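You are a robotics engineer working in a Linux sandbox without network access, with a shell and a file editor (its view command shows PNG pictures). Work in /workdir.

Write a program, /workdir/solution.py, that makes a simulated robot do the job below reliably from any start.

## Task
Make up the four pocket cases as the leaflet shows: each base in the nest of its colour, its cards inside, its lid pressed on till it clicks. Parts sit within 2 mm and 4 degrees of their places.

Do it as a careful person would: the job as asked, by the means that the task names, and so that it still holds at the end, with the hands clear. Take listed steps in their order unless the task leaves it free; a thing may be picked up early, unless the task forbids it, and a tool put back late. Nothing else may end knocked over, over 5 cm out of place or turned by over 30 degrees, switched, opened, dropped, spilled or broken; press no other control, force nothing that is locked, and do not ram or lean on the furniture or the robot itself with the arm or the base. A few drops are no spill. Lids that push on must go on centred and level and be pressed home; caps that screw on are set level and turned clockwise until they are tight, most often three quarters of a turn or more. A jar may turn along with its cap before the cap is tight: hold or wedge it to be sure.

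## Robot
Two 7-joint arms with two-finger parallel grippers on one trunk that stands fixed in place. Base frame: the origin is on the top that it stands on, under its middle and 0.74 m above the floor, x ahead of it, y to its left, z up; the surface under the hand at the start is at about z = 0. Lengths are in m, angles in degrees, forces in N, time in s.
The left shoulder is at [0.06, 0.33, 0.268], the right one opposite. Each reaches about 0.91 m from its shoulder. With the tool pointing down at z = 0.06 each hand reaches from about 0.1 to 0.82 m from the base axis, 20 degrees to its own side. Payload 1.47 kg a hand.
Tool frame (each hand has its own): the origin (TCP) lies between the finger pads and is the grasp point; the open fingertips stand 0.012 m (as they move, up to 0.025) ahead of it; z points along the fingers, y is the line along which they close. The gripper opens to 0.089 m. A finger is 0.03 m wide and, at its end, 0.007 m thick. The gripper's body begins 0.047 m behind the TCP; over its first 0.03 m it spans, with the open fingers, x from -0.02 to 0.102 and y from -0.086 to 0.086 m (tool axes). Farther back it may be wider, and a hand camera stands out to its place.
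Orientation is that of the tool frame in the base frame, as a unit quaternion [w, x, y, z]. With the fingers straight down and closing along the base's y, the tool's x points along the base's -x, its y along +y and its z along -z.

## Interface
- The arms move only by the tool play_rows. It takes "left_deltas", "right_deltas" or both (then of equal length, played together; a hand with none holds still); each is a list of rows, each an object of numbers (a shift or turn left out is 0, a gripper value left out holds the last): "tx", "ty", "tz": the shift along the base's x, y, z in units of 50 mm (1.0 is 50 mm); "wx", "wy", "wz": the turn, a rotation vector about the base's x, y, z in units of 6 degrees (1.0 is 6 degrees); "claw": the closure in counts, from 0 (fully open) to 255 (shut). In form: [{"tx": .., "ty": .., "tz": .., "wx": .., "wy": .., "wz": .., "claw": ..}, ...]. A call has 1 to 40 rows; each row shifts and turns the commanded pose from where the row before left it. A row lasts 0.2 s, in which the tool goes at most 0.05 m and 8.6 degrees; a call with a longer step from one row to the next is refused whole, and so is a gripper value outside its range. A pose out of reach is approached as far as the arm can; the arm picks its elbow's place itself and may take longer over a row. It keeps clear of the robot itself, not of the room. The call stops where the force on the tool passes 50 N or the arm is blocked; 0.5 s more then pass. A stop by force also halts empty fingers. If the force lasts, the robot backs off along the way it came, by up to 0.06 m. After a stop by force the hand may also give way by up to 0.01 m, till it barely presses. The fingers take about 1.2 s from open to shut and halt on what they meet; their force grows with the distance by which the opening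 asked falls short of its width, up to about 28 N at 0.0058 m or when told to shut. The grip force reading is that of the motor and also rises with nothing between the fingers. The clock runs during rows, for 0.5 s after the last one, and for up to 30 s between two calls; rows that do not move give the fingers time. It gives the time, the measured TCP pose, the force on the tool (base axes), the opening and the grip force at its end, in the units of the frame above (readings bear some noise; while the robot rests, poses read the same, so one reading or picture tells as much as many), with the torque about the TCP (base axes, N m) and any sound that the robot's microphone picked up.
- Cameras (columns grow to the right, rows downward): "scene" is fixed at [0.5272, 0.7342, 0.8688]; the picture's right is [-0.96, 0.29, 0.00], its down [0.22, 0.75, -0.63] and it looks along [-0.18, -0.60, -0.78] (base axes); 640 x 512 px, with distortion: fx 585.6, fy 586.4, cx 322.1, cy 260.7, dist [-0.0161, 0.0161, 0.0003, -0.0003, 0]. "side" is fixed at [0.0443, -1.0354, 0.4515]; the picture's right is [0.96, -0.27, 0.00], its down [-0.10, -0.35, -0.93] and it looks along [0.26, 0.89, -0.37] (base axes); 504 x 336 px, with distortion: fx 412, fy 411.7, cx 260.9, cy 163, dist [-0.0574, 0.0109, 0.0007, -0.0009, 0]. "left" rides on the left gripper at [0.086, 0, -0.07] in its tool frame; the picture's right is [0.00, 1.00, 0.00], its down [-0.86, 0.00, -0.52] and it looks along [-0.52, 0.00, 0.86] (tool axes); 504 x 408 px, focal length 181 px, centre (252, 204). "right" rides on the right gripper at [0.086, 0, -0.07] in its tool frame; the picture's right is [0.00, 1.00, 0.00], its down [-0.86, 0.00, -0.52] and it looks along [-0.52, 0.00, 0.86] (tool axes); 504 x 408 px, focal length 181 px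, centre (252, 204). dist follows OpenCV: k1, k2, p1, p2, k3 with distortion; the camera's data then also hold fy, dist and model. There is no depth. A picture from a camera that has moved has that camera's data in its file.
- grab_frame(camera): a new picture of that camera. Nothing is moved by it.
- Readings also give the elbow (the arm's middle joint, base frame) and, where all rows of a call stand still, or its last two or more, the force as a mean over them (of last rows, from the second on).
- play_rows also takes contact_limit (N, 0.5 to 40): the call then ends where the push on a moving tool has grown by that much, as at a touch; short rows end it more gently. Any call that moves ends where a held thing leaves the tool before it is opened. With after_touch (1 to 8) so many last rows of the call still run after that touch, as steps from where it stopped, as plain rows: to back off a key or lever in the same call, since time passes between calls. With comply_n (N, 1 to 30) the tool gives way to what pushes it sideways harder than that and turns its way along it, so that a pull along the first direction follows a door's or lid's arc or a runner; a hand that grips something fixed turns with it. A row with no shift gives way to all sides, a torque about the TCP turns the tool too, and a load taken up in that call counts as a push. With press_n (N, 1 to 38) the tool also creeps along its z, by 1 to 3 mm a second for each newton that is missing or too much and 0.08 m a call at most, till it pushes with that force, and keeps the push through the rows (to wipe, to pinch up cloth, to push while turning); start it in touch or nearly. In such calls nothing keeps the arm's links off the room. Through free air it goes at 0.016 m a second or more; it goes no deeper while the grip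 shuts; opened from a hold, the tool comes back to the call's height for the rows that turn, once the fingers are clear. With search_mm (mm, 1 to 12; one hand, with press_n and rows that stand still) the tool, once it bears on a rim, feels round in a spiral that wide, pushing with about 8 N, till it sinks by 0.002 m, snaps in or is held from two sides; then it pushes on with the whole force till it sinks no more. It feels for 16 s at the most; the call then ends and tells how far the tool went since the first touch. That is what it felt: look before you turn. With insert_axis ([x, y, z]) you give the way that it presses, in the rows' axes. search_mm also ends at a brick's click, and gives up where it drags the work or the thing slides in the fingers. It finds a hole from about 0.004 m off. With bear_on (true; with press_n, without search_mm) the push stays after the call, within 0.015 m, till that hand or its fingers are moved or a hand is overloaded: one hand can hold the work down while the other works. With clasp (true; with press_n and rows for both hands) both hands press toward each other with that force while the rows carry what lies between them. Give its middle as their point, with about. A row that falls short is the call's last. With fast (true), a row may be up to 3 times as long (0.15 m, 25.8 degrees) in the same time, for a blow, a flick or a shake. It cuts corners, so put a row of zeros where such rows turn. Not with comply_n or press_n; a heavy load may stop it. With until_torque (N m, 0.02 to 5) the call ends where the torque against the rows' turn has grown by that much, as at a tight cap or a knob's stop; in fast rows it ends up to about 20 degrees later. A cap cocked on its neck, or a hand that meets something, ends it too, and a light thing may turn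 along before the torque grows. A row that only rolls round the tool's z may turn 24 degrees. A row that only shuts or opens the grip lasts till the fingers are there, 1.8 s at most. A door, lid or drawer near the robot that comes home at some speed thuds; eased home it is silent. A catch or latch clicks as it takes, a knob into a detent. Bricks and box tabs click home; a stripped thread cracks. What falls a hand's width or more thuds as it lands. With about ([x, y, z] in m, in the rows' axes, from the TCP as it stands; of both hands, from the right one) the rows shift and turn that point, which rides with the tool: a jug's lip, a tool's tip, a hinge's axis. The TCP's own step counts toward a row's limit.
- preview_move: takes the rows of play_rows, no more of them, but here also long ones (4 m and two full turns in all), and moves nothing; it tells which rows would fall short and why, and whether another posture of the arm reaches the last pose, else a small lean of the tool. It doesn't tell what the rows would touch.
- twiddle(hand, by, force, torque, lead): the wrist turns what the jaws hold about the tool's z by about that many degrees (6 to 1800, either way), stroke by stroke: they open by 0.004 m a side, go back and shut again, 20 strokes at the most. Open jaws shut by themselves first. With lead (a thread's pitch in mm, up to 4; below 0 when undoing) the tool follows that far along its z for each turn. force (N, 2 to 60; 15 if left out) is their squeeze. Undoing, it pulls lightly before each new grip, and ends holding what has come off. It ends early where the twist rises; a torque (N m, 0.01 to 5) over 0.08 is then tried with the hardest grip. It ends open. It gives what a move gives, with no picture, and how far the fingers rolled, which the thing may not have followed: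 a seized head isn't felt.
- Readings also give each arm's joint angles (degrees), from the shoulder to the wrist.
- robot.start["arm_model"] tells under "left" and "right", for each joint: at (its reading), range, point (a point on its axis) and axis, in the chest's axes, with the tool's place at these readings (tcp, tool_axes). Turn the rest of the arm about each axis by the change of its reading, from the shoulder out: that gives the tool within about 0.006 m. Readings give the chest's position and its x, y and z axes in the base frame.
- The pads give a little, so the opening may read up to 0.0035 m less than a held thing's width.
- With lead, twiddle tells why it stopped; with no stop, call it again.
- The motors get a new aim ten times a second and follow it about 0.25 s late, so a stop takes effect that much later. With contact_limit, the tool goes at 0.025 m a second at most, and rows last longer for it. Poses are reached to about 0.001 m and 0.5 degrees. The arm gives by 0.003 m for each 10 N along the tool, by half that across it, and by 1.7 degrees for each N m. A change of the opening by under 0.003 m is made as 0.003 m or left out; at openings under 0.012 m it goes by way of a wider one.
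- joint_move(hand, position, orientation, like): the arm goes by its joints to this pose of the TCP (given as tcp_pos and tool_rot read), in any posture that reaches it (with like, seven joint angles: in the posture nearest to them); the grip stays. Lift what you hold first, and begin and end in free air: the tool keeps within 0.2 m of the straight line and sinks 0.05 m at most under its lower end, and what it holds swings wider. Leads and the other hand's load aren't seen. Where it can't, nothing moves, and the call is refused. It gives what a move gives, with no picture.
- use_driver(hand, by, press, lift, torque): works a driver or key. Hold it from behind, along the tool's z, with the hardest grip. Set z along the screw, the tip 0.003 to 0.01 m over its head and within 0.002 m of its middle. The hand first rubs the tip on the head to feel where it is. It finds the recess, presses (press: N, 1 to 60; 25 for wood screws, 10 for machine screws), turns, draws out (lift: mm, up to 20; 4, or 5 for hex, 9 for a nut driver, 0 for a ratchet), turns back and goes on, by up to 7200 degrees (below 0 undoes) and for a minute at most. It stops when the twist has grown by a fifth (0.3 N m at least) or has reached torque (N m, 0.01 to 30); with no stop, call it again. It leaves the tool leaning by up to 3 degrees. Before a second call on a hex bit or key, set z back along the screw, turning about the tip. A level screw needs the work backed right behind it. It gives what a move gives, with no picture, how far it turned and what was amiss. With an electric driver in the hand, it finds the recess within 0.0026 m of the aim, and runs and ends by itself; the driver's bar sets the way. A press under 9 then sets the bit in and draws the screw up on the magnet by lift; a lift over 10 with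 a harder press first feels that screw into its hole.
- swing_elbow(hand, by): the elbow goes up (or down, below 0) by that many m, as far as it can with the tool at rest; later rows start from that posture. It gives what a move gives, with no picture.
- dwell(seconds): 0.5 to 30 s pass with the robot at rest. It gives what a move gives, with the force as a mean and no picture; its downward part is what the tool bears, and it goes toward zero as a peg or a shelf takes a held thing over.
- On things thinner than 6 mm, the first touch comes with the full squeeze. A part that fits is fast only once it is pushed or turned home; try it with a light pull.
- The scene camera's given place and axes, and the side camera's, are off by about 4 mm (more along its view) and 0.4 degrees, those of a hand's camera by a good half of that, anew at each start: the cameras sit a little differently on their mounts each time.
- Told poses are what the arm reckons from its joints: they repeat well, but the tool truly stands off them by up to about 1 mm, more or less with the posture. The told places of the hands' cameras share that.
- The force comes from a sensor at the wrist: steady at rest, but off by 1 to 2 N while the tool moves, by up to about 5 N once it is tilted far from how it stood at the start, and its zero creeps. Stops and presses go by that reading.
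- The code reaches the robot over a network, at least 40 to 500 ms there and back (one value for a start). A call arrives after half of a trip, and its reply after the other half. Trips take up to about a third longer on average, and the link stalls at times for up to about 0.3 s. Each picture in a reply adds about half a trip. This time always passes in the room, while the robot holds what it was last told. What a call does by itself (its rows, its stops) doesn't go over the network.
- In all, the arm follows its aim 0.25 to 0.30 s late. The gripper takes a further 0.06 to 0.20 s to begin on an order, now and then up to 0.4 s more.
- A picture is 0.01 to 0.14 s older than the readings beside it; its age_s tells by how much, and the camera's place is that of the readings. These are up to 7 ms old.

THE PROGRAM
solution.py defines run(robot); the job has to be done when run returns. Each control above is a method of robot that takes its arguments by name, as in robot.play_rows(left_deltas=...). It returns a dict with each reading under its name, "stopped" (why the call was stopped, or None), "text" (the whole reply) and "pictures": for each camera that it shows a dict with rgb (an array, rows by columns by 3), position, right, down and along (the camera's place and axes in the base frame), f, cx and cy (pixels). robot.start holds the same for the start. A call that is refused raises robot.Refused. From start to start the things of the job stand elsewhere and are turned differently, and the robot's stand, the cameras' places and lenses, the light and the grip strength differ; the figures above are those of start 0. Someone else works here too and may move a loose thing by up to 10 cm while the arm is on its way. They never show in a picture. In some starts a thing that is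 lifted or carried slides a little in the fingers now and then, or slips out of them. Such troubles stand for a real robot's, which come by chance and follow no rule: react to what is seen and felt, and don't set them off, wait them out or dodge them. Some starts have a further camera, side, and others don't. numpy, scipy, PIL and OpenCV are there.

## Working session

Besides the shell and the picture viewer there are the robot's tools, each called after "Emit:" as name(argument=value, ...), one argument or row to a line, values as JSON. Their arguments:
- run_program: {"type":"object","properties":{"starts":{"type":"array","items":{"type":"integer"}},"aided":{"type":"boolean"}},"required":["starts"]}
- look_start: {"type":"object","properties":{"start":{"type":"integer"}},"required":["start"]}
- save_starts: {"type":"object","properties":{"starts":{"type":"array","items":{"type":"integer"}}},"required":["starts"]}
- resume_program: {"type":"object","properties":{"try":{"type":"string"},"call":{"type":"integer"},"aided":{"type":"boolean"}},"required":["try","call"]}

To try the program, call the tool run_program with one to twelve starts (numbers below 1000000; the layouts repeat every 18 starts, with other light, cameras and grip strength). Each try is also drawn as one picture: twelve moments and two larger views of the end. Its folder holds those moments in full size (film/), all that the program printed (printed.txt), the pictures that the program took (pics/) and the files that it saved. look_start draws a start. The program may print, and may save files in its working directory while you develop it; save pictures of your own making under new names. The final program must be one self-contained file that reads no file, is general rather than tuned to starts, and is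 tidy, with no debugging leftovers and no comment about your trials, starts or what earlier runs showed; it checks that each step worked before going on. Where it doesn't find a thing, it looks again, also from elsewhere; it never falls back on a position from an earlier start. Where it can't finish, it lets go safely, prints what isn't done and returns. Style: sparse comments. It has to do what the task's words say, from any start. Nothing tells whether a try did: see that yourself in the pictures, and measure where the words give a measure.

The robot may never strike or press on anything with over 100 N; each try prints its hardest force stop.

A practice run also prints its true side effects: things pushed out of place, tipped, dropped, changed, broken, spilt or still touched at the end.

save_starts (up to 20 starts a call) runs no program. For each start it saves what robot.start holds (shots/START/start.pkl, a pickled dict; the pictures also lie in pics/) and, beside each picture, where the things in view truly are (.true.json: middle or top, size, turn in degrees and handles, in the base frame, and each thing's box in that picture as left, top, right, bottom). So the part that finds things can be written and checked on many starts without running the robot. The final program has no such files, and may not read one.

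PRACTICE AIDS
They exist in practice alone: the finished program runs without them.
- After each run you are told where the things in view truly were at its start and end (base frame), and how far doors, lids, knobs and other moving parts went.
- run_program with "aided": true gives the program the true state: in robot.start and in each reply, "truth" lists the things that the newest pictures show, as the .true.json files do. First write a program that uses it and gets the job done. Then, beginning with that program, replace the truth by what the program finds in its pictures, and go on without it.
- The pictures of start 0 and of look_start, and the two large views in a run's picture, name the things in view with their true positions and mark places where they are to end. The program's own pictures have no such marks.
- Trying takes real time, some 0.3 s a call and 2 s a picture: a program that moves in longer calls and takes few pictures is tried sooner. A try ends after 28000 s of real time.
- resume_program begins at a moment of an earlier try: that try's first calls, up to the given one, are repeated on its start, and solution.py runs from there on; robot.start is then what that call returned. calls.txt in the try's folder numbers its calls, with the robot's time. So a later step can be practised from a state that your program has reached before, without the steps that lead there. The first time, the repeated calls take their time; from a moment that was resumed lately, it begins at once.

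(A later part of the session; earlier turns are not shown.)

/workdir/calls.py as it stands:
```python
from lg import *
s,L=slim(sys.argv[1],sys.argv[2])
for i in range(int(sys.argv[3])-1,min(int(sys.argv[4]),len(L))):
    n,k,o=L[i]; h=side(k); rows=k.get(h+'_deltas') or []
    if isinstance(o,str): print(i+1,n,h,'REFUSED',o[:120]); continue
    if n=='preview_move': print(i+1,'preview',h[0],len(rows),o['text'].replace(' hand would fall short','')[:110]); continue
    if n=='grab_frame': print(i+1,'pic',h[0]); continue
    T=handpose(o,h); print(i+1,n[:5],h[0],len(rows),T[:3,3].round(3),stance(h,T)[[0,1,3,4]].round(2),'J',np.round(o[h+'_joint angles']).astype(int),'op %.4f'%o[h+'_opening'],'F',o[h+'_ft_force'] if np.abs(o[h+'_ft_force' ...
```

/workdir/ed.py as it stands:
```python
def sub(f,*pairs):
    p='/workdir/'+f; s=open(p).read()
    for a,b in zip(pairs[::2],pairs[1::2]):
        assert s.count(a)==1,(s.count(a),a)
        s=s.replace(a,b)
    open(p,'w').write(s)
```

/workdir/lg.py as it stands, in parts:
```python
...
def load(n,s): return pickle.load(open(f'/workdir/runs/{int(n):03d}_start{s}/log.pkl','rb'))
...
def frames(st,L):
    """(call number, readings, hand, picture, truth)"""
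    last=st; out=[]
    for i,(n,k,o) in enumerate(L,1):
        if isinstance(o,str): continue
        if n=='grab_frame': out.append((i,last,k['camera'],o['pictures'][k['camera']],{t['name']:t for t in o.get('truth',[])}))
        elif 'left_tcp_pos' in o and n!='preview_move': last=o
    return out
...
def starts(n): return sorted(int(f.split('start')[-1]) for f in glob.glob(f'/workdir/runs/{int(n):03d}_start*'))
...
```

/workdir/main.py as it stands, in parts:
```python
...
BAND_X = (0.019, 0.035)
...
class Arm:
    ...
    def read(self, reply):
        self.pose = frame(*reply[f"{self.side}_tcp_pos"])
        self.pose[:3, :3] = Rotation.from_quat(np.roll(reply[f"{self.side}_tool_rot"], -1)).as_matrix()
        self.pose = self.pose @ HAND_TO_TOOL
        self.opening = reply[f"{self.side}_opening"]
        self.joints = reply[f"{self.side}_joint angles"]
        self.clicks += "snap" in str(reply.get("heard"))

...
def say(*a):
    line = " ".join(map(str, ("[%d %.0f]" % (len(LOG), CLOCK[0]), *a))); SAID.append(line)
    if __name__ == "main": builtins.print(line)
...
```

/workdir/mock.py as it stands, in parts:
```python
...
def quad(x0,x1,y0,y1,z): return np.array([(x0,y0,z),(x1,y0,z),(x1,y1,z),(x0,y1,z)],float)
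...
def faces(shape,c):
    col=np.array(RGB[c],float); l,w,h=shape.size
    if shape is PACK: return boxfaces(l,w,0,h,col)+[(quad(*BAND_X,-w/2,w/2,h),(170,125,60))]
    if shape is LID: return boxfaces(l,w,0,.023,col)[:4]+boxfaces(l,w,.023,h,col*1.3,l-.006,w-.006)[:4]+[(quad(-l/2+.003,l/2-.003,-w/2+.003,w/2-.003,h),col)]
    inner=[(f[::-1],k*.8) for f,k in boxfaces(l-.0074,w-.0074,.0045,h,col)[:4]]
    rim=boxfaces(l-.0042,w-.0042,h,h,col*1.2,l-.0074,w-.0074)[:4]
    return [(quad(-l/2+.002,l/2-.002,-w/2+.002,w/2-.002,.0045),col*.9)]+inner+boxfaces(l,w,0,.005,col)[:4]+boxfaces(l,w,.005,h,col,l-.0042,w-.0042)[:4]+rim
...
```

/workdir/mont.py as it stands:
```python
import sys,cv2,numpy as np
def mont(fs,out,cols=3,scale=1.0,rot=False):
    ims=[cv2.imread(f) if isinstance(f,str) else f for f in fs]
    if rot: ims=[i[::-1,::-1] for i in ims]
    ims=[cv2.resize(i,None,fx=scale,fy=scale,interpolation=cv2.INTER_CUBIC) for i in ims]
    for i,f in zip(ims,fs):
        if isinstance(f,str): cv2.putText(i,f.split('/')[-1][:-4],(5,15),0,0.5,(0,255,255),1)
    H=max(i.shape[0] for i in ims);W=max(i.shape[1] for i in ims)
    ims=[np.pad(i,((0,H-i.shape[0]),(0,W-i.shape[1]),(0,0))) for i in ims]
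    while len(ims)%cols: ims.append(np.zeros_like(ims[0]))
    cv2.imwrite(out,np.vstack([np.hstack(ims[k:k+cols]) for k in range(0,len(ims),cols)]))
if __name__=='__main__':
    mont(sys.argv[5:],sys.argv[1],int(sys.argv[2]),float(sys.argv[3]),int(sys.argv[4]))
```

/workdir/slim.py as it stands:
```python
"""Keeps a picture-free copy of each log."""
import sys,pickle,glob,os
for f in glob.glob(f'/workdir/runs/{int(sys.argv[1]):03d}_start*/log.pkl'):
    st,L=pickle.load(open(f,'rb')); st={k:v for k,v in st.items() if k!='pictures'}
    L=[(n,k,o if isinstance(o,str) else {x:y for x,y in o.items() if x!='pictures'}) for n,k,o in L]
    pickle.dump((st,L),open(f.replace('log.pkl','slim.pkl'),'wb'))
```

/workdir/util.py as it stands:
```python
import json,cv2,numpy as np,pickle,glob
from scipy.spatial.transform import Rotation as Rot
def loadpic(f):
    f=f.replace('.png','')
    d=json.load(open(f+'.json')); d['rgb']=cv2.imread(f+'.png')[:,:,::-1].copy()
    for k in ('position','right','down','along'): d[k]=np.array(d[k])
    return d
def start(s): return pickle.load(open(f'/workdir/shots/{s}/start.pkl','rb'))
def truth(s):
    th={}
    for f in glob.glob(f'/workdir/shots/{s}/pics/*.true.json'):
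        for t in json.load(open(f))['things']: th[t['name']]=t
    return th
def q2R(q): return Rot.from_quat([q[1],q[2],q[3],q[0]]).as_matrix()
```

```bash
cd /workdir && cat mock.py mx.py build.py exp.py; cat /tmp/fl.py
```

```text
"""A rough offline stand-in for the robot, to shake out logic errors."""
from dev import *
WORLDS=pickle.load(open('/workdir/worlds.pkl','rb'))
RGB={RED:(150,18,18),BLUE:(20,45,140),GREEN:(25,100,45),BLACK:(18,18,18),WHITE:(205,205,200),YELLOW:(205,180,40),PINK:(205,130,160),TEAL:(50,165,160)}
def quad(x0,x1,y0,y1,z): return np.array([(x0,y0,z),(x1,y0,z),(x1,y1,z),(x0,y1,z)],float)
def boxfaces(l,w,z0,z1,col,l1=None,w1=None):
    a=quad(-l/2,l/2,-w/2,w/2,z0); b=quad(-(l1 or l)/2,(l1 or l)/2,-(w1 or w)/2,(w1 or w)/2,z1)
    return [(np.array([a[i],a[(i+1)%4],b[(i+1)%4],b[i]]),np.array(col)*(.62+.08*(i%2))) for i in range(4)]+[(b,np.array(col))]
def faces(shape,c):
    col=np.array(RGB[c],float); l,w,h=shape.size
    if shape is PACK: return boxfaces(l,w,0,h,col)+[(quad(*BAND_X,-w/2,w/2,h),(170,125,60))]
    if shape is LID: return boxfaces(l,w,0,.023,col)[:4]+boxfaces(l,w,.023,h,col*1.3,l-.006,w-.006)[:4]+[(quad(-l/2+.003,l/2-.003,-w/2+.003,w/2-.003,h),col)]
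    inner=[(f[::-1],k*.8) for f,k in boxfaces(l-.0074,w-.0074,.0045,h,col)[:4]]
    rim=boxfaces(l-.0042,w-.0042,h,h,col*1.2,l-.0074,w-.0074)[:4]
    return [(quad(-l/2+.002,l/2-.002,-w/2+.002,w/2-.002,.0045),col*.9)]+inner+boxfaces(l,w,0,.005,col)[:4]+boxfaces(l,w,.005,h,col,l-.0042,w-.0042)[:4]+rim
class Refused(Exception): pass
class Mock:
    Refused=Refused; offline=True
    def __init__(s,n,seed=0):
        w=WORLDS[n%36]; s.w=w; s.rng=np.random.default_rng(seed); s.t=0; s.cost=0; s.hits=0
        s.parts=[dict(name=k,shape=tshape(k),c=CN[k.split()[0]],T=tpose(t),hand=None) for k,t in w['th'].items() if k!='leaflet']
        s.T={h:T.copy() for h,T in w['hands'].items()}; s.op={h:.0888 for h in s.T}; s.mount={h:s.rng.normal(size=6)*slack(2,2,2,.25,.25,.25) for h in s.T}
        s.tw={h:180+(1 if h=='left' else -1)*w['joints'][h][6] for h in s.T}; s.tw={h:s.twist(h,s.T[h],s.tw[h]) for h in s.T}
        s.bench=Bench(w['jig'],w['leaf']); s.hook=None
        s.start=s.reply(); s.start['pictures']={h:s.render(h) for h in s.T}
    def twist(s,h,T,was):
        wr=T[:2,3]+WRIST*T[:2,2]-SHOULDERS[h]; t=heading(T)-np.degrees(np.arctan2(wr[1],wr[0])); return was+wrap(t-was)
    def ok(s,h,T,tw,was):
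        wr=T[:3,3]+WRIST*T[:3,2]-np.r_[SHOULDERS[h],.268]
        o='left' if h=='right' else 'right'
        return np.linalg.norm(wr)<.705 and np.linalg.norm(wr[:2])>.178 and (abs(tw-180)<168 or abs(tw-180)<=abs(was-180)+1) and clearance(transform(T,hand_points(.07)),ROBOT_BOXES)>.003 and np.linalg.norm(T[:2,3]-s.T[o][:2,3])>.17
    def reply(s,**k):
        d=dict(stopped=None,text='',time_s=s.t,pictures={}); d.update(k)
        for h,T in s.T.items():
            d[h+'_tcp_pos']=(T[:3,3]).round(4).tolist(); d[h+'_tool_rot']=np.roll(Rotation.from_matrix((T@HAND_TO_TOOL)[:3,:3]).as_quat(),1).round(3).tolist()
            d[h+'_opening']=s.op[h]; d[h+'_grasp_force']=27*any(p['hand']==h for p in s.parts); d[h+'_joint angles']=[0,0,0,0,0,0,round((s.tw[h]-180)*(1 if h=='left' else -1),1)]; d[h+'_ft_force']=[0,0,0]
        return d
    def step(s,T,r):
        T=T.copy(); T[:3,3]+=np.array([r.get(k,0) for k in('tx','ty','tz')])*.05
        T[:3,:3]=Rotation.from_rotvec(np.array([r.get(k,0) for k in('wx','wy','wz')])*6,degrees=True).as_matrix()@T[:3,:3]; return T
    def preview_move(s,left_deltas=None,right_deltas=None):
        h='left' if left_deltas else 'right'; rows=left_deltas or right_deltas; T=s.T[h]; tw=s.tw[h]; s.cost+=.7
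        assert len(rows)<=40
        for i,r in enumerate(rows):
            T=s.step(T,r); was=tw; tw=s.twist(h,T,tw)
            if not s.ok(h,T,tw,was): return dict(text=f'would fall short row {i}/{len(rows)}')
        return dict(text='every row is in reach')
    def rest(s,p):
        J=s.w['jig']; R=relative(J,p['T']); z=0
        if clearance(transform(p['T'],part_points(p['shape']))*(1,1,0),[Box(J,JIG_SIZE)])<0:
            z=.014
            for x,y in NESTS.values():
                if abs(R[0,3]-x)<.0012 and abs(R[1,3]-y)<.0012 and abs(wrap(heading(R),180))<1.5: z=.01
        for q in s.parts:
            if q is not p and not q['hand'] and clearance(transform(p['T'],part_points(p['shape']))*(1,1,0),[Box(q['T'],q['shape'].size)])<0.0 or (q is not p and apart(q['T'],p['T'])<.01):
                top=q['T'][2,3]+q['shape'].size[2]
                if apart(q['T'],p['T'])<(.001 if p['shape'] is PACK else .0022) and p['shape'] is not BASE: top=.0145 if p['shape'] is PACK else .016
                z=max(z,top)
        return z
    def play_rows(s,left_deltas=None,right_deltas=None,contact_limit=None,**kw):
        if 'search_mm' in kw:
            h='left' if left_deltas else 'right'; p=next(p for p in s.parts if p['hand']==h); T0=s.T[h]
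            for d in sorted(grid(np.arange(-4,4.1,.5),np.arange(-4,4.1,.5),[0])*MM,key=np.linalg.norm):
                T=frame(*d)@T0; p['T']=T@p['rel']; z=s.rest(p)
                if z<p['T'][2,3]-.002: s.T[h]=raised(T,z-p['T'][2,3]); break
            p['T']=s.T[h]@p['rel']; return s.reply()
        h='left' if left_deltas else 'right'; rows=left_deltas or right_deltas; s.cost+=1.2+.05*len(rows); s.t+=.5
        assert 1<=len(rows)<=40
        for r in rows:
            assert np.linalg.norm([r.get(k,0) for k in('tx','ty','tz')])<=1 and np.linalg.norm([r.get(k,0) for k in('wx','wy','wz')])*6<=8.6,r
        for r in rows:
            s.t+=.2
            held=next((p for p in s.parts if p['hand']==h),None)
            if 'claw' in r:
                want=.0888*(1-r['claw']/255)
                if held and want>s.op[h]:
                    if tilt(held['T'])>100 and abs(held['T'][2,0])>.5:
                        held['down']=not held.get('down'); X=held['T'][:3,0]*np.sign(held['T'][2,0]); B=held['T'][:3,3]-X*.049+held['T'][:3,2]*held['shape'].size[2]; d=X[:2]/np.linalg.norm(X[:2])
                        print('MOCK flip',held['name'],'edge z %.4f'%B[2],'tilt %.0f'%tilt(held['T'])); held['T']=frame(*(B[:2]+d*.049),0,heading(held['T'])+180)
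                    z=s.rest(held); 
                    if held['T'][2,3]-z>.003: print('MOCK drop',held['name'])
                    held['hand']=None; held['T']=frame(*held['T'][:2,3],z,heading(held['T'])); held=None
                elif want<s.op[h] and not held:
                    for p in sorted(s.parts,key=lambda p:-p['T'][2,3]):
                        R=relative(s.T[h],p['T'])
                        if not held and abs(R[1,3])<.02 and apart(s.T[h],p['T'])<.065 and s.T[h][2,3]-.025<p['T'][2,3]+p['shape'].size[2] and want<p['shape'].grip<s.op[h] and abs(wrap(heading(s.T[h])-heading(p['T']),180))<25:
                            p['T']=frame(*(p['T'][:3,3]-R[1,3]*s.T[h][:3,1]),heading(p['T'])+wrap(heading(s.T[h])-heading(p['T']),180)); p['hand']=h; p['rel']=relative(s.T[h],p['T']); held=p
                s.op[h]=held['shape'].grip if held else want
            T=s.step(s.T[h],r); tw=s.twist(h,T,s.tw[h])
            if not s.ok(h,T,tw,s.tw[h]): print('MOCK fell short',h,brief(T)); return s.reply(stopped='short')
            s.T[h]=T; s.tw[h]=tw
            if s.hook: 
                o=s.hook(s,h,held)
                if o: return s.reply(stopped=o)
            pts=transform(T,hand_points(s.op[h]))
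            boxes=[Box(p['T'],p['shape'].size if s.op[h]>.005 or p['shape'] is PACK or (p['shape'] is LID)!=bool(p.get('down')) else (.098,.058,.004)) for p in s.parts if p is not held]+s.bench.leaflet+[s.bench.wall,Box(s.w['jig'],JIG_SIZE),Box(frame(),(4,4,0))]
            if clearance(pts,boxes)<-.0005:
                if contact_limit and not held:
                    while clearance(transform(s.T[h],hand_points(s.op[h])),boxes)<0: s.T[h]=raised(s.T[h],.0005)
                    lid=next((p for p in s.parts if p['shape'] is LID and apart(p['T'],T)<.03 and abs(p['T'][2,3]-.016)<.001 and not p.get('snap')),None)
                    if lid and contact_limit>20: lid['snap']=True; return s.reply(stopped='force changed',heard='snap')
                    return s.reply(stopped='force changed')
                s.hits+=1; print('MOCK hand hits',h,brief(T),[i for i,b in enumerate(boxes) if clearance(pts,[b])<0])
            if held:
                held['T']=T@held['rel']; sink=s.rest(held)-held['T'][2,3]
                if sink>.0004:
                    if not contact_limit: s.hits+=1; print('MOCK load hits',held['name'],brief(held['T'])); continue
                    s.T[h]=raised(T,sink); held['T']=s.T[h]@held['rel']
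                    snap=contact_limit>10 and held['shape'] is LID and abs(held['T'][2,3]-.016)<.001
                    held['snap']=held.get('snap') or snap
                    return s.reply(stopped='force changed',**({'heard':'snap'} if snap else {}))
        return s.reply()
    def swing_elbow(s,hand,by): return s.reply()
    def grab_frame(s,camera): s.cost+=2; return dict(pictures={camera:s.render(camera)})
    def render(s,h):
        told=s.T[h]@frame(*CAMERA_PLACE,pitch=-CAMERA_TILT)@frame(yaw=90,roll=180); C=told@from_vector(s.mount[h]); Ci=np.linalg.inv(C); K=3
        im=np.full((408*K,504*K,3),(110,105,85),np.uint8)
        def draw(P,col,cull=True):
            Q=transform(Ci,P)
            if cull and np.cross(Q[1]-Q[0],Q[2]-Q[1])@Q[0]>0: return
            out=[]
            for a,b in zip(Q,np.roll(Q,-1,0)):
                if a[2]>.01: out.append(a)
                if (a[2]>.01)!=(b[2]>.01): out.append(a+(b-a)*(.01-a[2])/(b[2]-a[2]))
            if len(out)<3: return
            Q=np.array(out); u=(Q[:,:2]/Q[:,2:]*181+(252,204))*K-.5
            cv2.fillConvexPoly(im,np.round(u*16).astype(np.int32),tuple(float(min(v,255)) for v in col),cv2.LINE_8,4)
        J=s.w['jig']
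        draw(transform(J,quad(-.75,.405,-1.,1.,0)),(100,75,57))
        for f,c in boxfaces(.248,.216,0,.014,(170,160,125)): draw(transform(J,f),c)
        a=np.linspace(0,6.283,40)[:-1]
        for c,(x,y) in NESTS.items():
            draw(transform(J,quad(x-.0503,x+.0503,y-.0303,y+.0303,.014)),(150,141,110))
            draw(transform(J,np.c_[x+DOT_RADIUS*np.cos(a),y+DOT_RADIUS*np.sin(a),0*a+.01]),RGB[c]); y=np.sign(y)*STRIPE_Y
            draw(transform(J,quad(x-.04,x+.04,y-.006,y+.006,.014)),RGB[c])
        objs=[(s.w['leaf']@frame(pitch=30),[(np.array([(0,.21,0),(0,-.21,0),(0,-.21,.306),(0,.21,.306)]),(200,200,195))],0)]
        objs+=[(frame(*p),boxfaces(.075,.075,0,.3,(230,230,225)),0) for p in SHOULDERS.values()]+[(frame(),boxfaces(.08,.08,0,.11,(30,30,32)),0)]
        objs+=[(p['T'],faces(p['shape'],p['c']),(1 if p['T'][2,3]>.012 else 0)+(p['shape'] is LID and p['T'][2,3]>.012)+3*bool(p['hand'])) for p in s.parts]
        for T,F,_ in sorted(objs,key=lambda o:(o[2],-np.linalg.norm(o[0][:3,3]-C[:3,3]))):
            for f,c in F: draw(transform(T,f),c)
        for sd in(-1,1):
            for f,c in boxfaces(.03,.007,0,.05,(15,15,15)): draw(transform(s.T[h]@frame(0,sd*(s.op[h]/2+.0035),-fingertip(s.op[h])),f),c)
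        im=cv2.GaussianBlur(cv2.resize(im,(504,408),interpolation=cv2.INTER_AREA).astype('f4'),(0,0),.6)
        im=np.clip(im+s.rng.normal(size=im.shape)*1.5,0,255).astype('u1')
        return dict(rgb=im,position=told[:3,3],right=told[:3,0],down=told[:3,1],along=told[:3,2],f=181.,cx=252.,cy=204.)
    def verdict(s):
        bad=[]
        for p in s.parts:
            case=p['c'] if p['c'] in NESTS else next(k for k,v in CARDS.items() if v==p['c'])
            R=relative(s.w['jig']@frame(*NESTS[case],p['shape'].seat),p['T'])
            if p.get('down') or np.linalg.norm(R[:3,3])>.002 or abs(wrap(heading(R),360 if p['shape'] is PACK else 180))>4 or (p['shape'] is LID and not p.get('snap')): bad.append(p['name'])
        return bad
if __name__=='__main__':
    import io,contextlib,traceback
    quiet=len(sys.argv)>2
    for n in map(int,sys.argv[1:]):
        m=Mock(n); t=time.time(); buf=io.StringIO()
        with contextlib.redirect_stdout(buf if quiet else sys.stdout):
            try: run(m)
            except Exception: traceback.print_exc(file=sys.stdout)
        if quiet:
            open(f'/tmp/mock{n}.txt','w').write(buf.getvalue())
            for l in [l for l in buf.getvalue().splitlines() if not l.startswith('[') and 'made up' not in l][:8]: print('   ',l[:170])
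        print('layout',n,'bad',m.verdict(),'hits',m.hits,'calls',len(LOG),'est %.0fs'%m.cost,'robot %.0fs'%m.t,'cpu %.0fs'%(time.time()-t),'looks',buf.getvalue().count('lookout'),'relocs',buf.getvalue().count('==')-12,flush=True)
from mock import *
import main,io,contextlib,traceback
exec(open(sys.argv[1]).read(),main.__dict__)
for n in map(int,sys.argv[2:]):
    m=Mock(n); buf=io.StringIO()
    with contextlib.redirect_stdout(buf):
        try: main.run(m)
        except Exception: traceback.print_exc(file=sys.stdout)
    open(f'/tmp/mock{n}.txt','w').write(buf.getvalue())
    for l in [l for l in buf.getvalue().splitlines() if not l.startswith('[') and 'made up' not in l][:24]: print('   ',l[:150])
    print('layout',n,'bad',m.verdict(),'hits',m.hits,'calls',len(LOG),flush=True)
import sys,glob,re
def build(debug):
    s=''.join(open(f).read()+('\n' if i else '\n') for i,f in enumerate(sorted(glob.glob('/workdir/src/[a-y]_*.py')))).rstrip()+'\n'
    if debug: return s+open('/workdir/src/z_dev.py').read()
    return ''.join(l for l in s.splitlines(True) if not l.rstrip().endswith('#D'))
if __name__=='__main__': open('/workdir/solution.py','w').write(build(len(sys.argv)<2 or sys.argv[1]!='final'))
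import sys
from build import build
open('/workdir/solution.py','w').write(build(True)+'\n'+open(sys.argv[1]).read())
import sys; sys.path.insert(0,'/workdir')
from lg import *
import re
n=int(sys.argv[1])
for s in starts(n):
    st,L=load(n,s); F=frames(st,L); txt=open(f'/workdir/runs/{n:03d}_start{s}/say.txt').read()
    for m in re.finditer(r'\[(\d+) \d+\] (FLIP|TUMBLE) (base|card pack|lid) (\w+)',txt):
        name=m.group(4)+(' card pack' if m.group(3)=='card pack' else ' pocket case '+m.group(3)); prev=None; out=[]
        for i,d,h,p,t in F:
            if i>=int(m.group(1))-3 and name in t:
                c=t[name]
                if prev is None or abs(c['tilt']-prev)>4: out.append(f"{i}:{c['tilt']}°z{c['centre'][2]*1000:.0f}"); prev=c['tilt']
        print(s,m.group(1),m.group(2),name.replace('pocket case ',''),' '.join(out))
```

```bash
cd /workdir && python3 - <<'E'
from ed import sub
sub('mock.py',"def faces(shape,c):","def faces(shape,c,down=False):",
"+[(quad(*BAND_X,-w/2,w/2,h),(170,125,60))]","+[(quad(*BAND_X,-w/2,w/2,h),(170,125,60))]+[(quad(-.036,-.01,.009,.016,h),col*.55)]*(not down)",
"faces(p['shape'],p['c'])","faces(p['shape'],p['c'],p.get('down'))")
E
cat ed.py; python3 build.py; python3 -c "import dev"; (OMP_NUM_THREADS=1 timeout -s INT 500 python3 mx.py x6.py 0 > /tmp/m0.txt 2>&1 &) ; OMP_NUM_THREADS=1 timeout -s INT 500 python3 mx.py x6.py 4; sleep 5; cat /tmp/m0.txt
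```

```text
def sub(f,*pairs):
    p='/workdir/'+f; s=open(p).read()
    for a,b in zip(pairs[::2],pairs[1::2]):
        assert s.count(a)==1,(s.count(a),a)
        s=s.replace(a,b)
    open(p,'w').write(s)
    MOCK drop black pocket case base
    MOCK drop green pocket case base
    MOCK flip yellow card pack edge z -0.0116 tilt 113
    MOCK flip yellow card pack edge z -0.0116 tilt 113
    MOCK drop white card pack
    MOCK drop teal card pack
    MOCK drop blue pocket case lid
layout 4 bad [] hits 0 calls 448
    MOCK fell short left (0.1579 0.0737 0.1340 | 150.0 0.1 92.0)
    test the left arm didn't get there
    MOCK drop black pocket case base
    MOCK flip yellow card pack edge z -0.0116 tilt 113
    MOCK flip yellow card pack edge z -0.0115 tilt 113
    MOCK drop teal card pack
    MOCK drop white card pack
    MOCK drop black pocket case lid
    MOCK fell short right (0.4496 -0.4374 0.1624 | -60.1 0.1 82.5)
    test the right arm didn't get there
layout 0 bad [] hits 0 calls 461
```

```bash
cd /workdir && python3 exp.py x6.py
```

```text
(no output)
```

Emit:
run_program(
  starts=[0,4,5,9,10,12],
  aided=true,
)

```text
start 0: the program ran to its end; ended at 1041 s after 594 calls; force stops 0; side effects: none; picture: runs/021_start0/film.png
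truly, at the start (base frame, m): red pocket case base middle [0.146, -0.161, 0.009], turned -124.0 degrees; white card pack middle [0.271, 0.457, 0.011], turned 65.0 degrees; blue pocket case base middle [0.086, 0.192, 0.009], turned 13.0 degrees; yellow card pack middle [0.464, -0.26, 0.011], turned -66.0 degrees; green pocket case base middle [0.159, 0.057, 0.009], turned 57.0 degrees; pink card pack middle [0.231, -0.361, 0.011], turned 118.0 degrees; black pocket case base middle [0.318, -0.255, 0.009], turned -104.0 degrees; teal card pack middle [0.346, 0.183, 0.011], turned -12.0 degrees; red pocket case lid middle [0.282, -0.489, 0.013], turned -172.0 degrees; blue pocket case lid middle [0.487, 0.178, 0.013], turned -105.0 degrees; green pocket case lid middle [0.347, 0.341, 0.013], turned -69.0 degrees; black pocket case lid middle [0.513, -0.466, 0.013], turned 13.0 degrees; leaflet middle [0.658, -0.081, 0.133], turned -90.0 degrees
truly, at the end (base frame, m): red pocket case base middle [0.417, 0.002, 0.018], turned -90.0 degrees; white card pack middle [0.418, 0.003, 0.025], turned -90.0 degrees; blue pocket case base middle [0.417, -0.102, 0.018], turned -90.0 degrees; yellow card pack middle [0.418, -0.102, 0.025], turned -90.0 degrees; green pocket case base middle [0.293, 0.002, 0.018], turned 90.0 degrees; pink card pack middle [0.294, 0.002, 0.025], turned -90.0 degrees; black pocket case base middle [0.293, -0.102, 0.018], turned -90.0 degrees; teal card pack middle [0.294, -0.101, 0.025], turned -90.0 degrees; red pocket case lid middle [0.417, 0.002, 0.027], turned -90.0 degrees; blue pocket case lid middle [0.417, -0.102, 0.027], turned -90.0 degrees; green pocket case lid middle [0.293, 0.002, 0.027], turned -90.0 degrees; black pocket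 case lid middle [0.293, -0.102, 0.027], turned -90.0 degrees
test it slipped out of the fingers
test it slipped out of the fingers
test it slipped out of the fingers
teal card pack: it slipped out of the fingers
teal card pack: it slipped out of the fingers

start 4: the program ran to its end; ended at 1140 s after 707 calls; force stops 0; side effects: none; picture: runs/021_start4/film.png
truly, at the start (base frame, m): red pocket case base middle [0.286, -0.354, 0.009], turned 102.0 degrees; white card pack middle [0.318, 0.182, 0.011], turned 50.0 degrees; blue pocket case base middle [0.148, -0.002, 0.009], turned -128.0 degrees; yellow card pack middle [0.425, -0.515, 0.011], turned -92.0 degrees; green pocket case base middle [0.43, 0.057, 0.009], turned 156.0 degrees; pink card pack middle [0.252, -0.46, 0.011], turned -85.0 degrees; black pocket case base middle [0.443, -0.343, 0.009], turned -177.0 degrees; teal card pack middle [0.357, 0.304, 0.011], turned -25.0 degrees; red pocket case lid middle [0.333, -0.624, 0.013], turned -164.0 degrees; blue pocket case lid middle [0.59, 0.26, 0.013], turned -125.0 degrees; green pocket case lid middle [0.143, 0.145, 0.013], turned 32.0 degrees; black pocket case lid middle [0.455, -0.673, 0.013], turned 7.0 degrees; leaflet middle [0.618, -0.14, 0.133], turned -95.0 degrees
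truly, at the end (base frame, m): red pocket case base middle [0.417, -0.098, 0.018], turned 90.0 degrees; white card pack middle [0.417, -0.098, 0.025], turned -90.0 degrees; blue pocket case base middle [0.417, -0.203, 0.018], turned -90.0 degrees; yellow card pack middle [0.418, -0.203, 0.025], turned -90.0 degrees; pink card pack middle [0.294, -0.098, 0.025], turned -90.0 degrees; black pocket case base middle [0.293, -0.202, 0.018], turned 90.0 degrees; teal card pack middle [0.293, -0.202, 0.025], turned -90.0 degrees; red pocket case lid middle [0.417, -0.098, 0.027], turned -90.0 degrees; blue pocket case lid middle [0.417, -0.203, 0.027], turned 90.0 degrees; green pocket case lid middle [0.293, -0.098, 0.027], turned -90.0 degrees; black pocket case lid middle [0.293, -0.202, 0.027], turned 90.0 degrees
red base: it has shifted in the fingers
black base: the fingers met something
green lid: it has shifted in the fingers
blue lid: it slipped out of the fingers

start 5: the program ran to its end; ended at 807 s after 530 calls; force stops 0; side effects: none; picture: runs/021_start5/film.png
truly, at the start (base frame, m): red pocket case base middle [0.34, -0.379, 0.009], turned -176.0 degrees; white card pack middle [0.311, 0.09, 0.011], turned -12.0 degrees; blue pocket case base middle [0.17, -0.073, 0.009], turned -5.0 degrees; yellow card pack middle [0.263, -0.634, 0.011], turned 31.0 degrees; green pocket case base middle [0.414, 0.058, 0.009], turned 156.0 degrees; pink card pack middle [0.425, -0.659, 0.011], turned 47.0 degrees; black pocket case base middle [0.466, -0.313, 0.009], turned 50.0 degrees; teal card pack middle [0.162, 0.088, 0.011], turned 14.0 degrees; red pocket case lid middle [0.122, -0.45, 0.013], turned 131.0 degrees; blue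 pocket case lid middle [0.458, 0.227, 0.013], turned 42.0 degrees; green pocket case lid middle [0.241, 0.27, 0.013], turned -6.0 degrees; black pocket case lid middle [0.427, -0.469, 0.013], turned 2.0 degrees; leaflet middle [0.645, -0.149, 0.133], turned -92.0 degrees
truly, at the end (base frame, m): red pocket case base middle [0.417, -0.098, 0.018], turned -90.0 degrees; white card pack middle [0.418, -0.097, 0.025], turned -90.0 degrees; blue pocket case base middle [0.417, -0.202, 0.018], turned -90.0 degrees; yellow card pack middle [0.417, -0.202, 0.025], turned -90.0 degrees; green pocket case base middle [0.293, -0.098, 0.018], turned -90.0 degrees; pink card pack middle [0.293, -0.098, 0.025], turned -90.0 degrees; black pocket case base middle [0.293, -0.202, 0.018], turned 90.0 degrees; teal card pack middle [0.293, -0.202, 0.025], turned 90.0 degrees; red pocket case lid middle [0.417, -0.098, 0.027], turned -90.0 degrees; blue pocket case lid middle [0.417, -0.202, 0.027], turned -90.0 degrees; green pocket case lid middle [0.293, -0.098, 0.027], turned -90.0 degrees; black pocket case lid middle [0.293, -0.202, 0.027], turned 90.0 degrees
red base: it has shifted in the fingers
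test the right arm didn't get there
yellow card pack: it slipped out of the fingers
test the left arm didn't get there
blue lid: it has shifted in the fingers

start 9: the program ran to its end; ended at 867 s after 571 calls; force stops 0; side effects: none; picture: runs/021_start9/film.png
truly, at the start (base frame, m): red pocket case base middle [0.193, -0.207, 0.009], turned 69.0 degrees; white card pack middle [0.429, 0.276, 0.011], turned 142.0 degrees; blue pocket case base middle [0.198, 0.108, 0.009], turned -58.0 degrees; yellow card pack middle [0.315, -0.364, 0.011], turned 71.0 degrees; green pocket case base middle [0.441, 0.143, 0.009], turned -123.0 degrees; pink card pack middle [0.158, -0.067, 0.011], turned -50.0 degrees; black pocket case base middle [0.415, -0.224, 0.009], turned -80.0 degrees; teal card pack middle [0.218, 0.288, 0.011], turned -111.0 degrees; red pocket case lid middle [0.356, -0.489, 0.013], turned 143.0 degrees; blue pocket case lid middle [0.423, 0.445, 0.013], turned 145.0 degrees; green pocket case lid middle [0.298, 0.483, 0.013], turned 8.0 degrees; black pocket case lid middle [0.541, -0.375, 0.013], turned -120.0 degrees; leaflet middle [0.649, 0.016, 0.133], turned -86.0 degrees
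truly, at the end (base frame, m): red pocket case base middle [0.417, 0.003, 0.018], turned 90.0 degrees; white card pack middle [0.418, 0.002, 0.025], turned -90.0 degrees; blue pocket case base middle [0.418, -0.102, 0.018], turned -90.0 degrees; yellow card pack middle [0.417, -0.102, 0.025], turned -90.0 degrees; green pocket case base middle [0.293, 0.002, 0.018], turned -90.0 degrees; pink card pack middle [0.294, 0.002, 0.025], turned -90.0 degrees; black pocket case base middle [0.294, -0.101, 0.018], turned -90.0 degrees; teal card pack middle [0.293, -0.101, 0.025], turned -90.0 degrees; red pocket case lid middle [0.417, 0.003, 0.027], turned -90.0 degrees; blue pocket case lid middle [0.418, -0.102, 0.027], turned -90.0 degrees; green pocket case lid middle [0.293, 0.002, 0.027], turned -90.0 degrees; black pocket case lid middle [0.294, -0.101, 0.027], turned -90.0 degrees
test the left arm didn't get there

start 10: the program ran to its end; ended at 863 s after 603 calls; force stops 0; side effects: none; picture: runs/021_start10/film.png
truly, at the start (base frame, m): red pocket case base middle [0.319, -0.392, 0.009], turned 175.0 degrees; white card pack middle [0.421, 0.132, 0.011], turned 118.0 degrees; blue pocket case base middle [0.316, 0.016, 0.009], turned -92.0 degrees; yellow card pack middle [0.423, -0.482, 0.011], turned -26.0 degrees; green pocket case base middle [0.171, -0.105, 0.009], turned 17.0 degrees; pink card pack middle [0.199, -0.443, 0.011], turned 36.0 degrees; black pocket case base middle [0.44, -0.338, 0.009], turned -96.0 degrees; teal card pack middle [0.297, 0.125, 0.011], turned -82.0 degrees; red pocket case lid middle [0.221, -0.598, 0.013], turned 132.0 degrees; blue pocket case lid middle [0.543, 0.307, 0.013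], turned 28.0 degrees; green pocket case lid middle [0.12, 0.173, 0.013], turned -71.0 degrees; black pocket case lid middle [0.399, -0.64, 0.013], turned 41.0 degrees; leaflet middle [0.643, -0.082, 0.133], turned -87.0 degrees
truly, at the end (base frame, m): red pocket case base middle [0.417, -0.097, 0.018], turned -90.0 degrees; white card pack middle [0.417, -0.098, 0.025], turned -90.0 degrees; blue pocket case base middle [0.417, -0.202, 0.018], turned 90.0 degrees; yellow card pack middle [0.418, -0.202, 0.025], turned -90.0 degrees; green pocket case base middle [0.294, -0.098, 0.018], turned -90.0 degrees; pink card pack middle [0.293, -0.099, 0.025], turned -90.0 degrees; black pocket case base middle [0.294, -0.201, 0.018], turned -90.0 degrees; teal card pack middle [0.294, -0.201, 0.025], turned -90.0 degrees; red pocket case lid middle [0.417, -0.097, 0.027], turned -90.0 degrees; blue pocket case lid middle [0.417, -0.202, 0.027], turned 90.0 degrees; green pocket case lid middle [0.294, -0.098, 0.027], turned -90.0 degrees; black pocket case lid middle [0.294, -0.201, 0.027], turned 90.0 degrees
black base: the fingers didn't shut on it
yellow card pack: it slipped out of the fingers

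start 12: the program ran to its end; ended at 873 s after 525 calls; force stops 0; side effects: none; picture: runs/021_start12/film.png
truly, at the start (base frame, m): red pocket case base middle [0.556, -0.323, 0.009], turned -89.0 degrees; white card pack middle [0.428, 0.365, 0.011], turned 174.0 degrees; blue pocket case base middle [0.163, 0.165, 0.009], turned 140.0 degrees; yellow card pack middle [0.304, -0.035, 0.011], turned -26.0 degrees; green pocket case base middle [0.29, 0.435, 0.009], turned -166.0 degrees; pink card pack middle [0.124, 0.022, 0.011], turned -53.0 degrees; black pocket case base middle [0.439, -0.083, 0.009], turned -33.0 degrees; teal card pack middle [0.198, 0.473, 0.011], turned 174.0 degrees; red pocket case lid middle [0.104, -0.193, 0.013], turned -172.0 degrees; blue pocket case lid middle [0.423, 0.524, 0.013], turned -64.0 degrees; green pocket case lid middle [0.362, 0.629, 0.013], turned 101.0 degrees; black pocket case lid middle [0.302, -0.179, 0.013], turned 112.0 degrees; leaflet middle [0.64, 0.12, 0.133], turned -92.0 degrees
truly, at the end (base frame, m): red pocket case base middle [0.417, 0.202, 0.018], turned -90.0 degrees; white card pack middle [0.418, 0.201, 0.025], turned -90.0 degrees; blue pocket case base middle [0.417, 0.098, 0.018], turned 90.0 degrees; yellow card pack middle [0.418, 0.098, 0.025], turned -90.0 degrees; green pocket case base middle [0.293, 0.202, 0.018], turned 90.0 degrees; pink card pack middle [0.294, 0.202, 0.025], turned -90.0 degrees; black pocket case base middle [0.293, 0.097, 0.018], turned -90.0 degrees; teal card pack middle [0.293, 0.097, 0.025], turned -90.0 degrees; red pocket case lid middle [0.417, 0.202, 0.027], turned 90.0 degrees; blue pocket case lid middle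 [0.417, 0.098, 0.027], turned -90.0 degrees; green pocket case lid middle [0.293, 0.202, 0.027], turned 90.0 degrees; black pocket case lid middle [0.293, 0.097, 0.027], turned 90.0 degrees
test the left arm didn't get there
```

```bash
cd /workdir && python3 slim.py 21 >/dev/null; python3 /tmp/fl.py 21; grep -h "print" runs/021_start*/say.txt | tr '\n' ' '; echo; grep -n "TUMBLE\|FLIP\|print\|side\|stray\|felt\|test" runs/021_start5/say.txt | cut -c1-140
```

```text
0 104 TUMBLE black base 111:0°z9
0 216 FLIP yellow card pack 213:0°z11
0 367 TUMBLE white card pack 374:0°z11
0 454 TUMBLE red lid 462:0°z13
0 529 TUMBLE black lid 536:180°z13 562:58°z94 567:0°z13
4 93 TUMBLE black base 102:0°z9
4 168 TUMBLE green base 175:180°z9 270:67°z94 275:0°z9
4 319 FLIP teal card pack 316:0°z11 333:113°z90 339:180°z11 357:67°z90 363:0°z11
4 391 TUMBLE pink card pack 398:0°z11
4 439 TUMBLE yellow card pack 446:0°z11
4 547 TUMBLE black lid 554:0°z13
4 602 TUMBLE blue lid 609:180°z13 675:56°z94 680:0°z13
5 94 TUMBLE black base 101:0°z9
5 218 FLIP teal card pack 218:0°z11 230:113°z90 236:180°z11
5 265 TUMBLE white card pack 272:0°z11
5 312 TUMBLE pink card pack 321:0°z11
5 413 TUMBLE green lid 422:0°z13
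9 87 TUMBLE red base 94:0°z9
9 155 TUMBLE black base 162:0°z9
9 227 FLIP white card pack 224:0°z11 239:113°z90 243:180°z11 264:67°z91 268:0°z11
9 297 TUMBLE pink card pack 304:0°z11
9 359 TUMBLE yellow card pack 368:0°z11
9 456 TUMBLE green lid 472:0°z13
9 503 TUMBLE blue lid 510:180°z13 536:60°z93 542:0°z13
10 80 TUMBLE black base 87:0°z9
10 148 TUMBLE blue base 157:0°z9
10 224 FLIP yellow card pack 224:0°z11 237:113°z91 243:180°z11 263:67°z91 267:0°z11
10 326 TUMBLE teal card pack 335:0°z11
10 369 TUMBLE white card pack 376:0°z11
10 454 TUMBLE green lid 461:0°z13
10 535 TUMBLE blue lid 542:180°z13 568:62°z92 574:0°z13
12 80 TUMBLE blue base 87:0°z9
12 133 TUMBLE green base 142:14°z17 161:0°z54
12 216 FLIP pink card pack 216:0°z11 248:113°z90 254:180°z11 274:67°z91 278:0°z11
12 307 TUMBLE white card pack 314:0°z11
12 347 TUMBLE yellow card pack 354:0°z11
12 442 TUMBLE red lid 449:0°z13
[309 533]   print 0.52 [341 584]   print 0.46 [384 662]   print 0.23 [251 355]   print 0.92 [270 385]   print 0.20 [304 427]   print 0.19 [344 480]   print 0.14 [387 537]   print 0.18 [262 432]   print 0.89 [281 465]   print 0.23 [323 534]   print 0.19 [370 613]   print 0.20 [345 566]   print 0.92 [366 600]   print 0.21 [408 667]   print 0.66 [455 737]   print 0.56 [202 310]   print 0.24 [242 368]   print 0.60 [283 425]   print 0.21 [330 490]   print 0.17 [249 374]   print 0.88 [271 403]   print 0.45 [333 494]   print 0.45 [384 575]   print 0.60 
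24:[69 110]   felt 0.0087
31:[94 143] TUMBLE base black 92 (0.2840 -0.3830 0.1040 | 120.0 -0.1 91.8)
32:[108 161]   stray (0.2292 -0.4152 0.0001 | -70.3 0.1 -1.7) score 0.89 sup 0.68
33:[108 161]   side (0.2395 -0.4065 -0.0275 | -70.3 -0.0 33.5) score 0.59 sup 0.61
40:[129 194]   felt 0.0092
47:[156 235]     right stopped in row 6 (right hand): the arm was blocked (forearm on something outside); the commanded pose is now the meas
48:test the right arm didn't get there
63:[199 301]   stray (0.4360 -0.3254 0.0006 | -59.4 -0.1 -0.2) score 0.98 sup 0.89
64:[199 301]   side (0.4339 -0.3272 -0.0246 | -59.6 -0.3 13.8) score 0.74 sup 0.57
66:[202 310]   print 0.24
72:[218 333] FLIP card pack teal
75:[227 346] FLIP grip (-71.9 0.0 -43.5 | -0.0 58.0 -0.0)
81:[242 368]   print 0.60
88:[265 402] TUMBLE card pack white 92 (0.2635 0.0899 0.1040 | -90.2 0.0 -92.2)
89:[280 417]   stray (0.2113 0.0901 0.0004 | 87.3 0.1 -0.7) score 1.05 sup 0.90
90:[280 417]   side (0.2068 0.0899 -0.0266 | 87.3 0.6 -12.3) score 0.74 sup 0.60
93:[283 425]   print 0.21
102:[312 465] TUMBLE card pack pink 104 (0.3002 -0.5766 0.1280 | -179.9 -0.0 104.3)
103:[327 482]   stray (0.2957 -0.5914 0.0004 | 178.3 -0.1 -0.2) score 0.91 sup 0.93
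104:[327 482]   side (0.2967 -0.5921 -0.0232 | 178.0 1.2 18.0) score 0.70 sup 0.60
107:[330 490]   print 0.17
135:[413 623] TUMBLE lid green 92 (0.1948 0.1505 0.1040 | -90.1 -0.1 92.1)
137:[428 642]   stray (0.2450 0.1498 0.0002 | -105.3 -0.1 -0.6) score 0.88 sup 0.79
138:[428 642]   side (0.2706 0.1436 -0.0035 | 75.7 3.4 -58.8) score 0.69 sup 0.54
142:[434 655]   felt 0.0256
151:[468 712]     left stopped in row 6 (left hand): the arm was blocked (hand on something outside); the commanded pose is now the measured
152:test the left arm didn't get there
171:[509 773]   felt 0.0254
```

```bash
cd /workdir && sed -n 72,84p runs/021_start5/say.txt | cut -c1-170; cat pic.py; python3 calls.py 21 5 236 243 | cut -c1-150; python3 pic.py 21 5 237,241
```

```text
[218 333] FLIP card pack teal
[219 333] plan right (0.1627 0.0878 0.0001 | 103.9 -0.0 -0.0) grip (-49.5 0.0 29.5 | 180.0 55.0 0.0) 0.066 turn None ev 0.0 w 5.4 [ 46.77   0.24 237.08]
[222 337] plan right (0.1624 0.0878 0.0000 | 103.9 0.0 0.0) grip (-49.5 0.0 29.5 | 180.0 55.0 0.0) 0.066 turn None ev 0.0 w 4.1 [ 46.8    0.24 237.08]
[227 346] FLIP grip (-71.9 0.0 -43.5 | -0.0 58.0 -0.0)
[231 357]     right stopped in row 18 (right hand) F None [0.2119 0.1206 0.0843] [0.8, -0.3, 1.4]
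[231 357]   set down (0.2109 0.1205 0.0002 | -0.2 -0.2 -0.0)
[237 362] plan right (0.2100 0.1200 0.0000 | 0.0 0.0 -0.0) grip (0.0 0.0 37.1 | 0.0 0.0 0.0) 0.066 turn 0 ev 0.0 w 1.5 [ 71.57   0.47 288.43]
[239 366] == card pack black
[240 366] plan right (0.2081 0.1200 0.0000 | -0.0 -0.0 -0.0) grip (0.0 0.0 37.1 | 0.0 0.0 0.0) 0.066 turn 0 ev 0.0 w 5.4 [ 71.78   0.47 288.2 ]
[242 368]   print 0.60
[246 374]   in hand 0.0500 (0.1 -0.1 0.1 | -0.0 -0.1 -0.1) sup 0.94 sc 0.67
[248 378]   hover jig (-0.4 0.4 -0.0 | 0.0 -0.0 -0.0) part (-0.1 -0.0 0.1 | 0.0 -0.1 -0.0) [0.96 0.96]
[250 383]     right stopped in row 15 (right hand) F None [ 0.2935 -0.2016  0.0516] [0.0, -0.4, 0.7]
"""pic.py RUN START call,call,... [zoom]: the pictures of these calls, side by side."""
from lg import *
st,L=load(sys.argv[1],sys.argv[2]); want=list(map(int,sys.argv[3].split(','))); F=frames(st,L); ims=[]
for w in want:
    i,d,h,p,th=min(F,key=lambda f:abs(f[0]-w)); im=(255*(np.asarray(p['rgb'])[:340,:,::-1]/255)**.7).astype('u1').copy()
    cv2.putText(im,f'{i} {h}',(4,14),0,.5,(0,255,255),1); ims.append(im)
while len(ims)%2: ims.append(0*ims[0])
im=np.vstack([np.hstack(ims[i:i+2]) for i in range(0,len(ims),2)])
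cv2.imwrite('a.png',cv2.resize(im,None,fx=float(sys.argv[4]) if len(sys.argv)>4 else 1,fy=float(sys.argv[4]) if len(sys.argv)>4 else 1,interpolation=cv2.INTER_CUBIC))
236 pic r
237 preview r 20 every row is in reach
238 play_ r 9 [0.21  0.12  0.082] [ 71.49   0.47 288.51  -0.  ] J [  71   13    0  127    0   40 -108] op 0.0665 F    
239 pic r
240 preview r 13 every row is in reach
241 play_ r 2 [0.208 0.12  0.082] [ 71.73   0.47 288.15   0.  ] J [  71   13    0  127    0   40 -108] op 0.0665 F    
242 pic r
243 play_ r 2 [0.208 0.12  0.046] [ 71.72   0.47 288.17   0.  ] J [  74   18   -2  128    1   34 -109] op 0.0665 F    
```

```bash
cd /workdir && cat lg.py dev.py && cat > /tmp/pk.py <<'E'
import sys; sys.path.insert(0,'/workdir')
from lg import *
import re
# crops of pack faces at the print tests of a run
n=int(sys.argv[1]); rows=[]
for s in starts(n):
    st,L=load(n,s); F=frames(st,L); txt=open(f'/workdir/runs/{n:03d}_start{s}/say.txt').read()
    for m in re.finditer(r'\[(\d+) \d+\]\s+print (\S+)',txt):
        k=int(m.group(1)); i,d,h,p,th=max((f for f in F if f[0]<=k),key=lambda f:f[0])
        im=(255*(np.asarray(p['rgb'])[90:290,150:350,::-1]/255)**.7).astype('u1').copy()
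        im=cv2.resize(im,None,fx=1.2,fy=1.2,interpolation=cv2.INTER_CUBIC)
        cv2.putText(im,f'{s}:{k} {m.group(2)}',(4,14),0,.5,(0,255,255),1); rows.append(im)
while len(rows)%6: rows.append(0*rows[0])
cv2.imwrite('/workdir/a.png',np.vstack([np.hstack(rows[i:i+6]) for i in range(0,len(rows),6)]))
E
python3 /tmp/pk.py 21
```

```text
from dev import *
def load(n,s): return pickle.load(open(f'/workdir/runs/{int(n):03d}_start{s}/log.pkl','rb'))
def side(k): return k.get('camera') or k.get('hand') or ('left' if 'left_deltas' in k else 'right')
class _R: 
    def __init__(s,st): s.start=st
def frames(st,L):
    """(call number, readings, hand, picture, truth)"""
    last=st; out=[]
    for i,(n,k,o) in enumerate(L,1):
        if isinstance(o,str): continue
        if n=='grab_frame': out.append((i,last,k['camera'],o['pictures'][k['camera']],{t['name']:t for t in o.get('truth',[])}))
        elif 'left_tcp_pos' in o and n!='preview_move': last=o
    return out
def heldname(d,h,th):
    if not .045<d[h+'_opening']<.0615: return None
    c=[(np.linalg.norm(np.subtract(t['centre'],d[h+'_tcp_pos'])),n) for n,t in th.items()]
    return min(c)[1] if c and min(c)[0]<.05 else None
def slim(n,s): return pickle.load(open(f'/workdir/runs/{int(n):03d}_start{s}/slim.pkl','rb'))
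def starts(n): return sorted(int(f.split('start')[-1]) for f in glob.glob(f'/workdir/runs/{int(n):03d}_start*'))
def rowposes(T,rows):
    P=[]
    for row in rows:
        T=T.copy(); T[:3,3]+=np.array([row.get(x,0) for x in('tx','ty','tz')])*.05
        T[:3,:3]=Rotation.from_rotvec(np.array([row.get(x,0) for x in('wx','wy','wz')])*6,degrees=True).as_matrix()@T[:3,:3]; P.append(T)
    return np.array(P)
def stance(h,T):
    wr=T[:2,3]+WRIST*T[:2,2]-SHOULDERS[h]; b=np.degrees(np.arctan2(wr[1],wr[0])); return np.array([b,np.linalg.norm(wr),T[2,3],(heading(T)-b)%360,np.degrees(np.arcsin(-T[2,0]))])
import sys,pickle,glob,json,time,types,os
import numpy as np,cv2
from build import build
_s=build(True)
if not os.path.exists('/workdir/main.py') or open('/workdir/main.py').read()!=_s: open('/workdir/main.py','w').write(_s)
import main
from main import *
from builtins import print
from util import start,truth,q2R
from mont import mont
PAL=np.array([(255,0,255),(60,60,60),(60,80,110),(170,200,200),(0,120,220),(0,0,255),(255,0,0),(0,160,0),(0,0,0),(255,255,255),(0,255,255),(200,150,255),(220,220,0)],np.uint8)
def handpose(d,h):
    T=np.eye(4); T[:3,:3]=q2R(d[h+'_tool_rot']); T[:3,3]=d[h+'_tcp_pos']; return T@HAND_TO_TOOL
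def mkview(d,h,p,mount=np.zeros(6),table=None): return View(p,handpose(d,h),d[h+'_opening'],mount,table)
def canvas(v,k=2,gamma=1): return cv2.resize((255*(v.rgb[:,:,::-1]/255)**gamma).astype('u1'),None,fx=k,fy=k,interpolation=cv2.INTER_CUBIC)
def dots(im,v,X,k=2,col=(0,255,255),r=14):
    for u in v.project(X):
        if abs(u).max()<2000: cv2.circle(im,tuple(np.round((u+.5)*k*16-8).astype(int)),r,col,-1,cv2.LINE_AA,4)
    return im
def drawpart(im,v,T,shape,k=2,col=(0,255,255)): return dots(im,v,transform(T,part_edges(shape,relative(T,v.camera)[:3,3])[:,:3]),k,col)
CN={v:k for k,v in COLOUR_NAMES.items()}
def tpose(t): return frame(t['centre'][0],t['centre'][1],t['foot_top_z'][0],t['yaw']+90)
def tshape(n): return BASE if 'base' in n else LID if 'lid' in n else PACK
def calib(L,ks,verbose=True):
    mount=np.zeros(6); S=[]; J=None
    for k in ks:
        v=mkview(*L[k],mount)
        if J is None: J=find_jig([v])
        f=fit_edges([v],J,jig_edges,slack(5,5,5,1,1,1),(4,3,2,1.5))
        S.append((v.told,relative(v.camera,f.pose),f.information)); J,mount=calibrate(S,J,mount)
        if verbose: print(k,round(f.support,2),J[:2,3].round(4),round(heading(J),2),(mount/slack(1,1,1,1,1,1)).round(2))
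    if verbose:
        for t,s,_ in S: print((to_vector(relative(J,t@from_vector(mount)@s))/slack(1,1,1,1,1,1)).round(2))
    return J,mount
```

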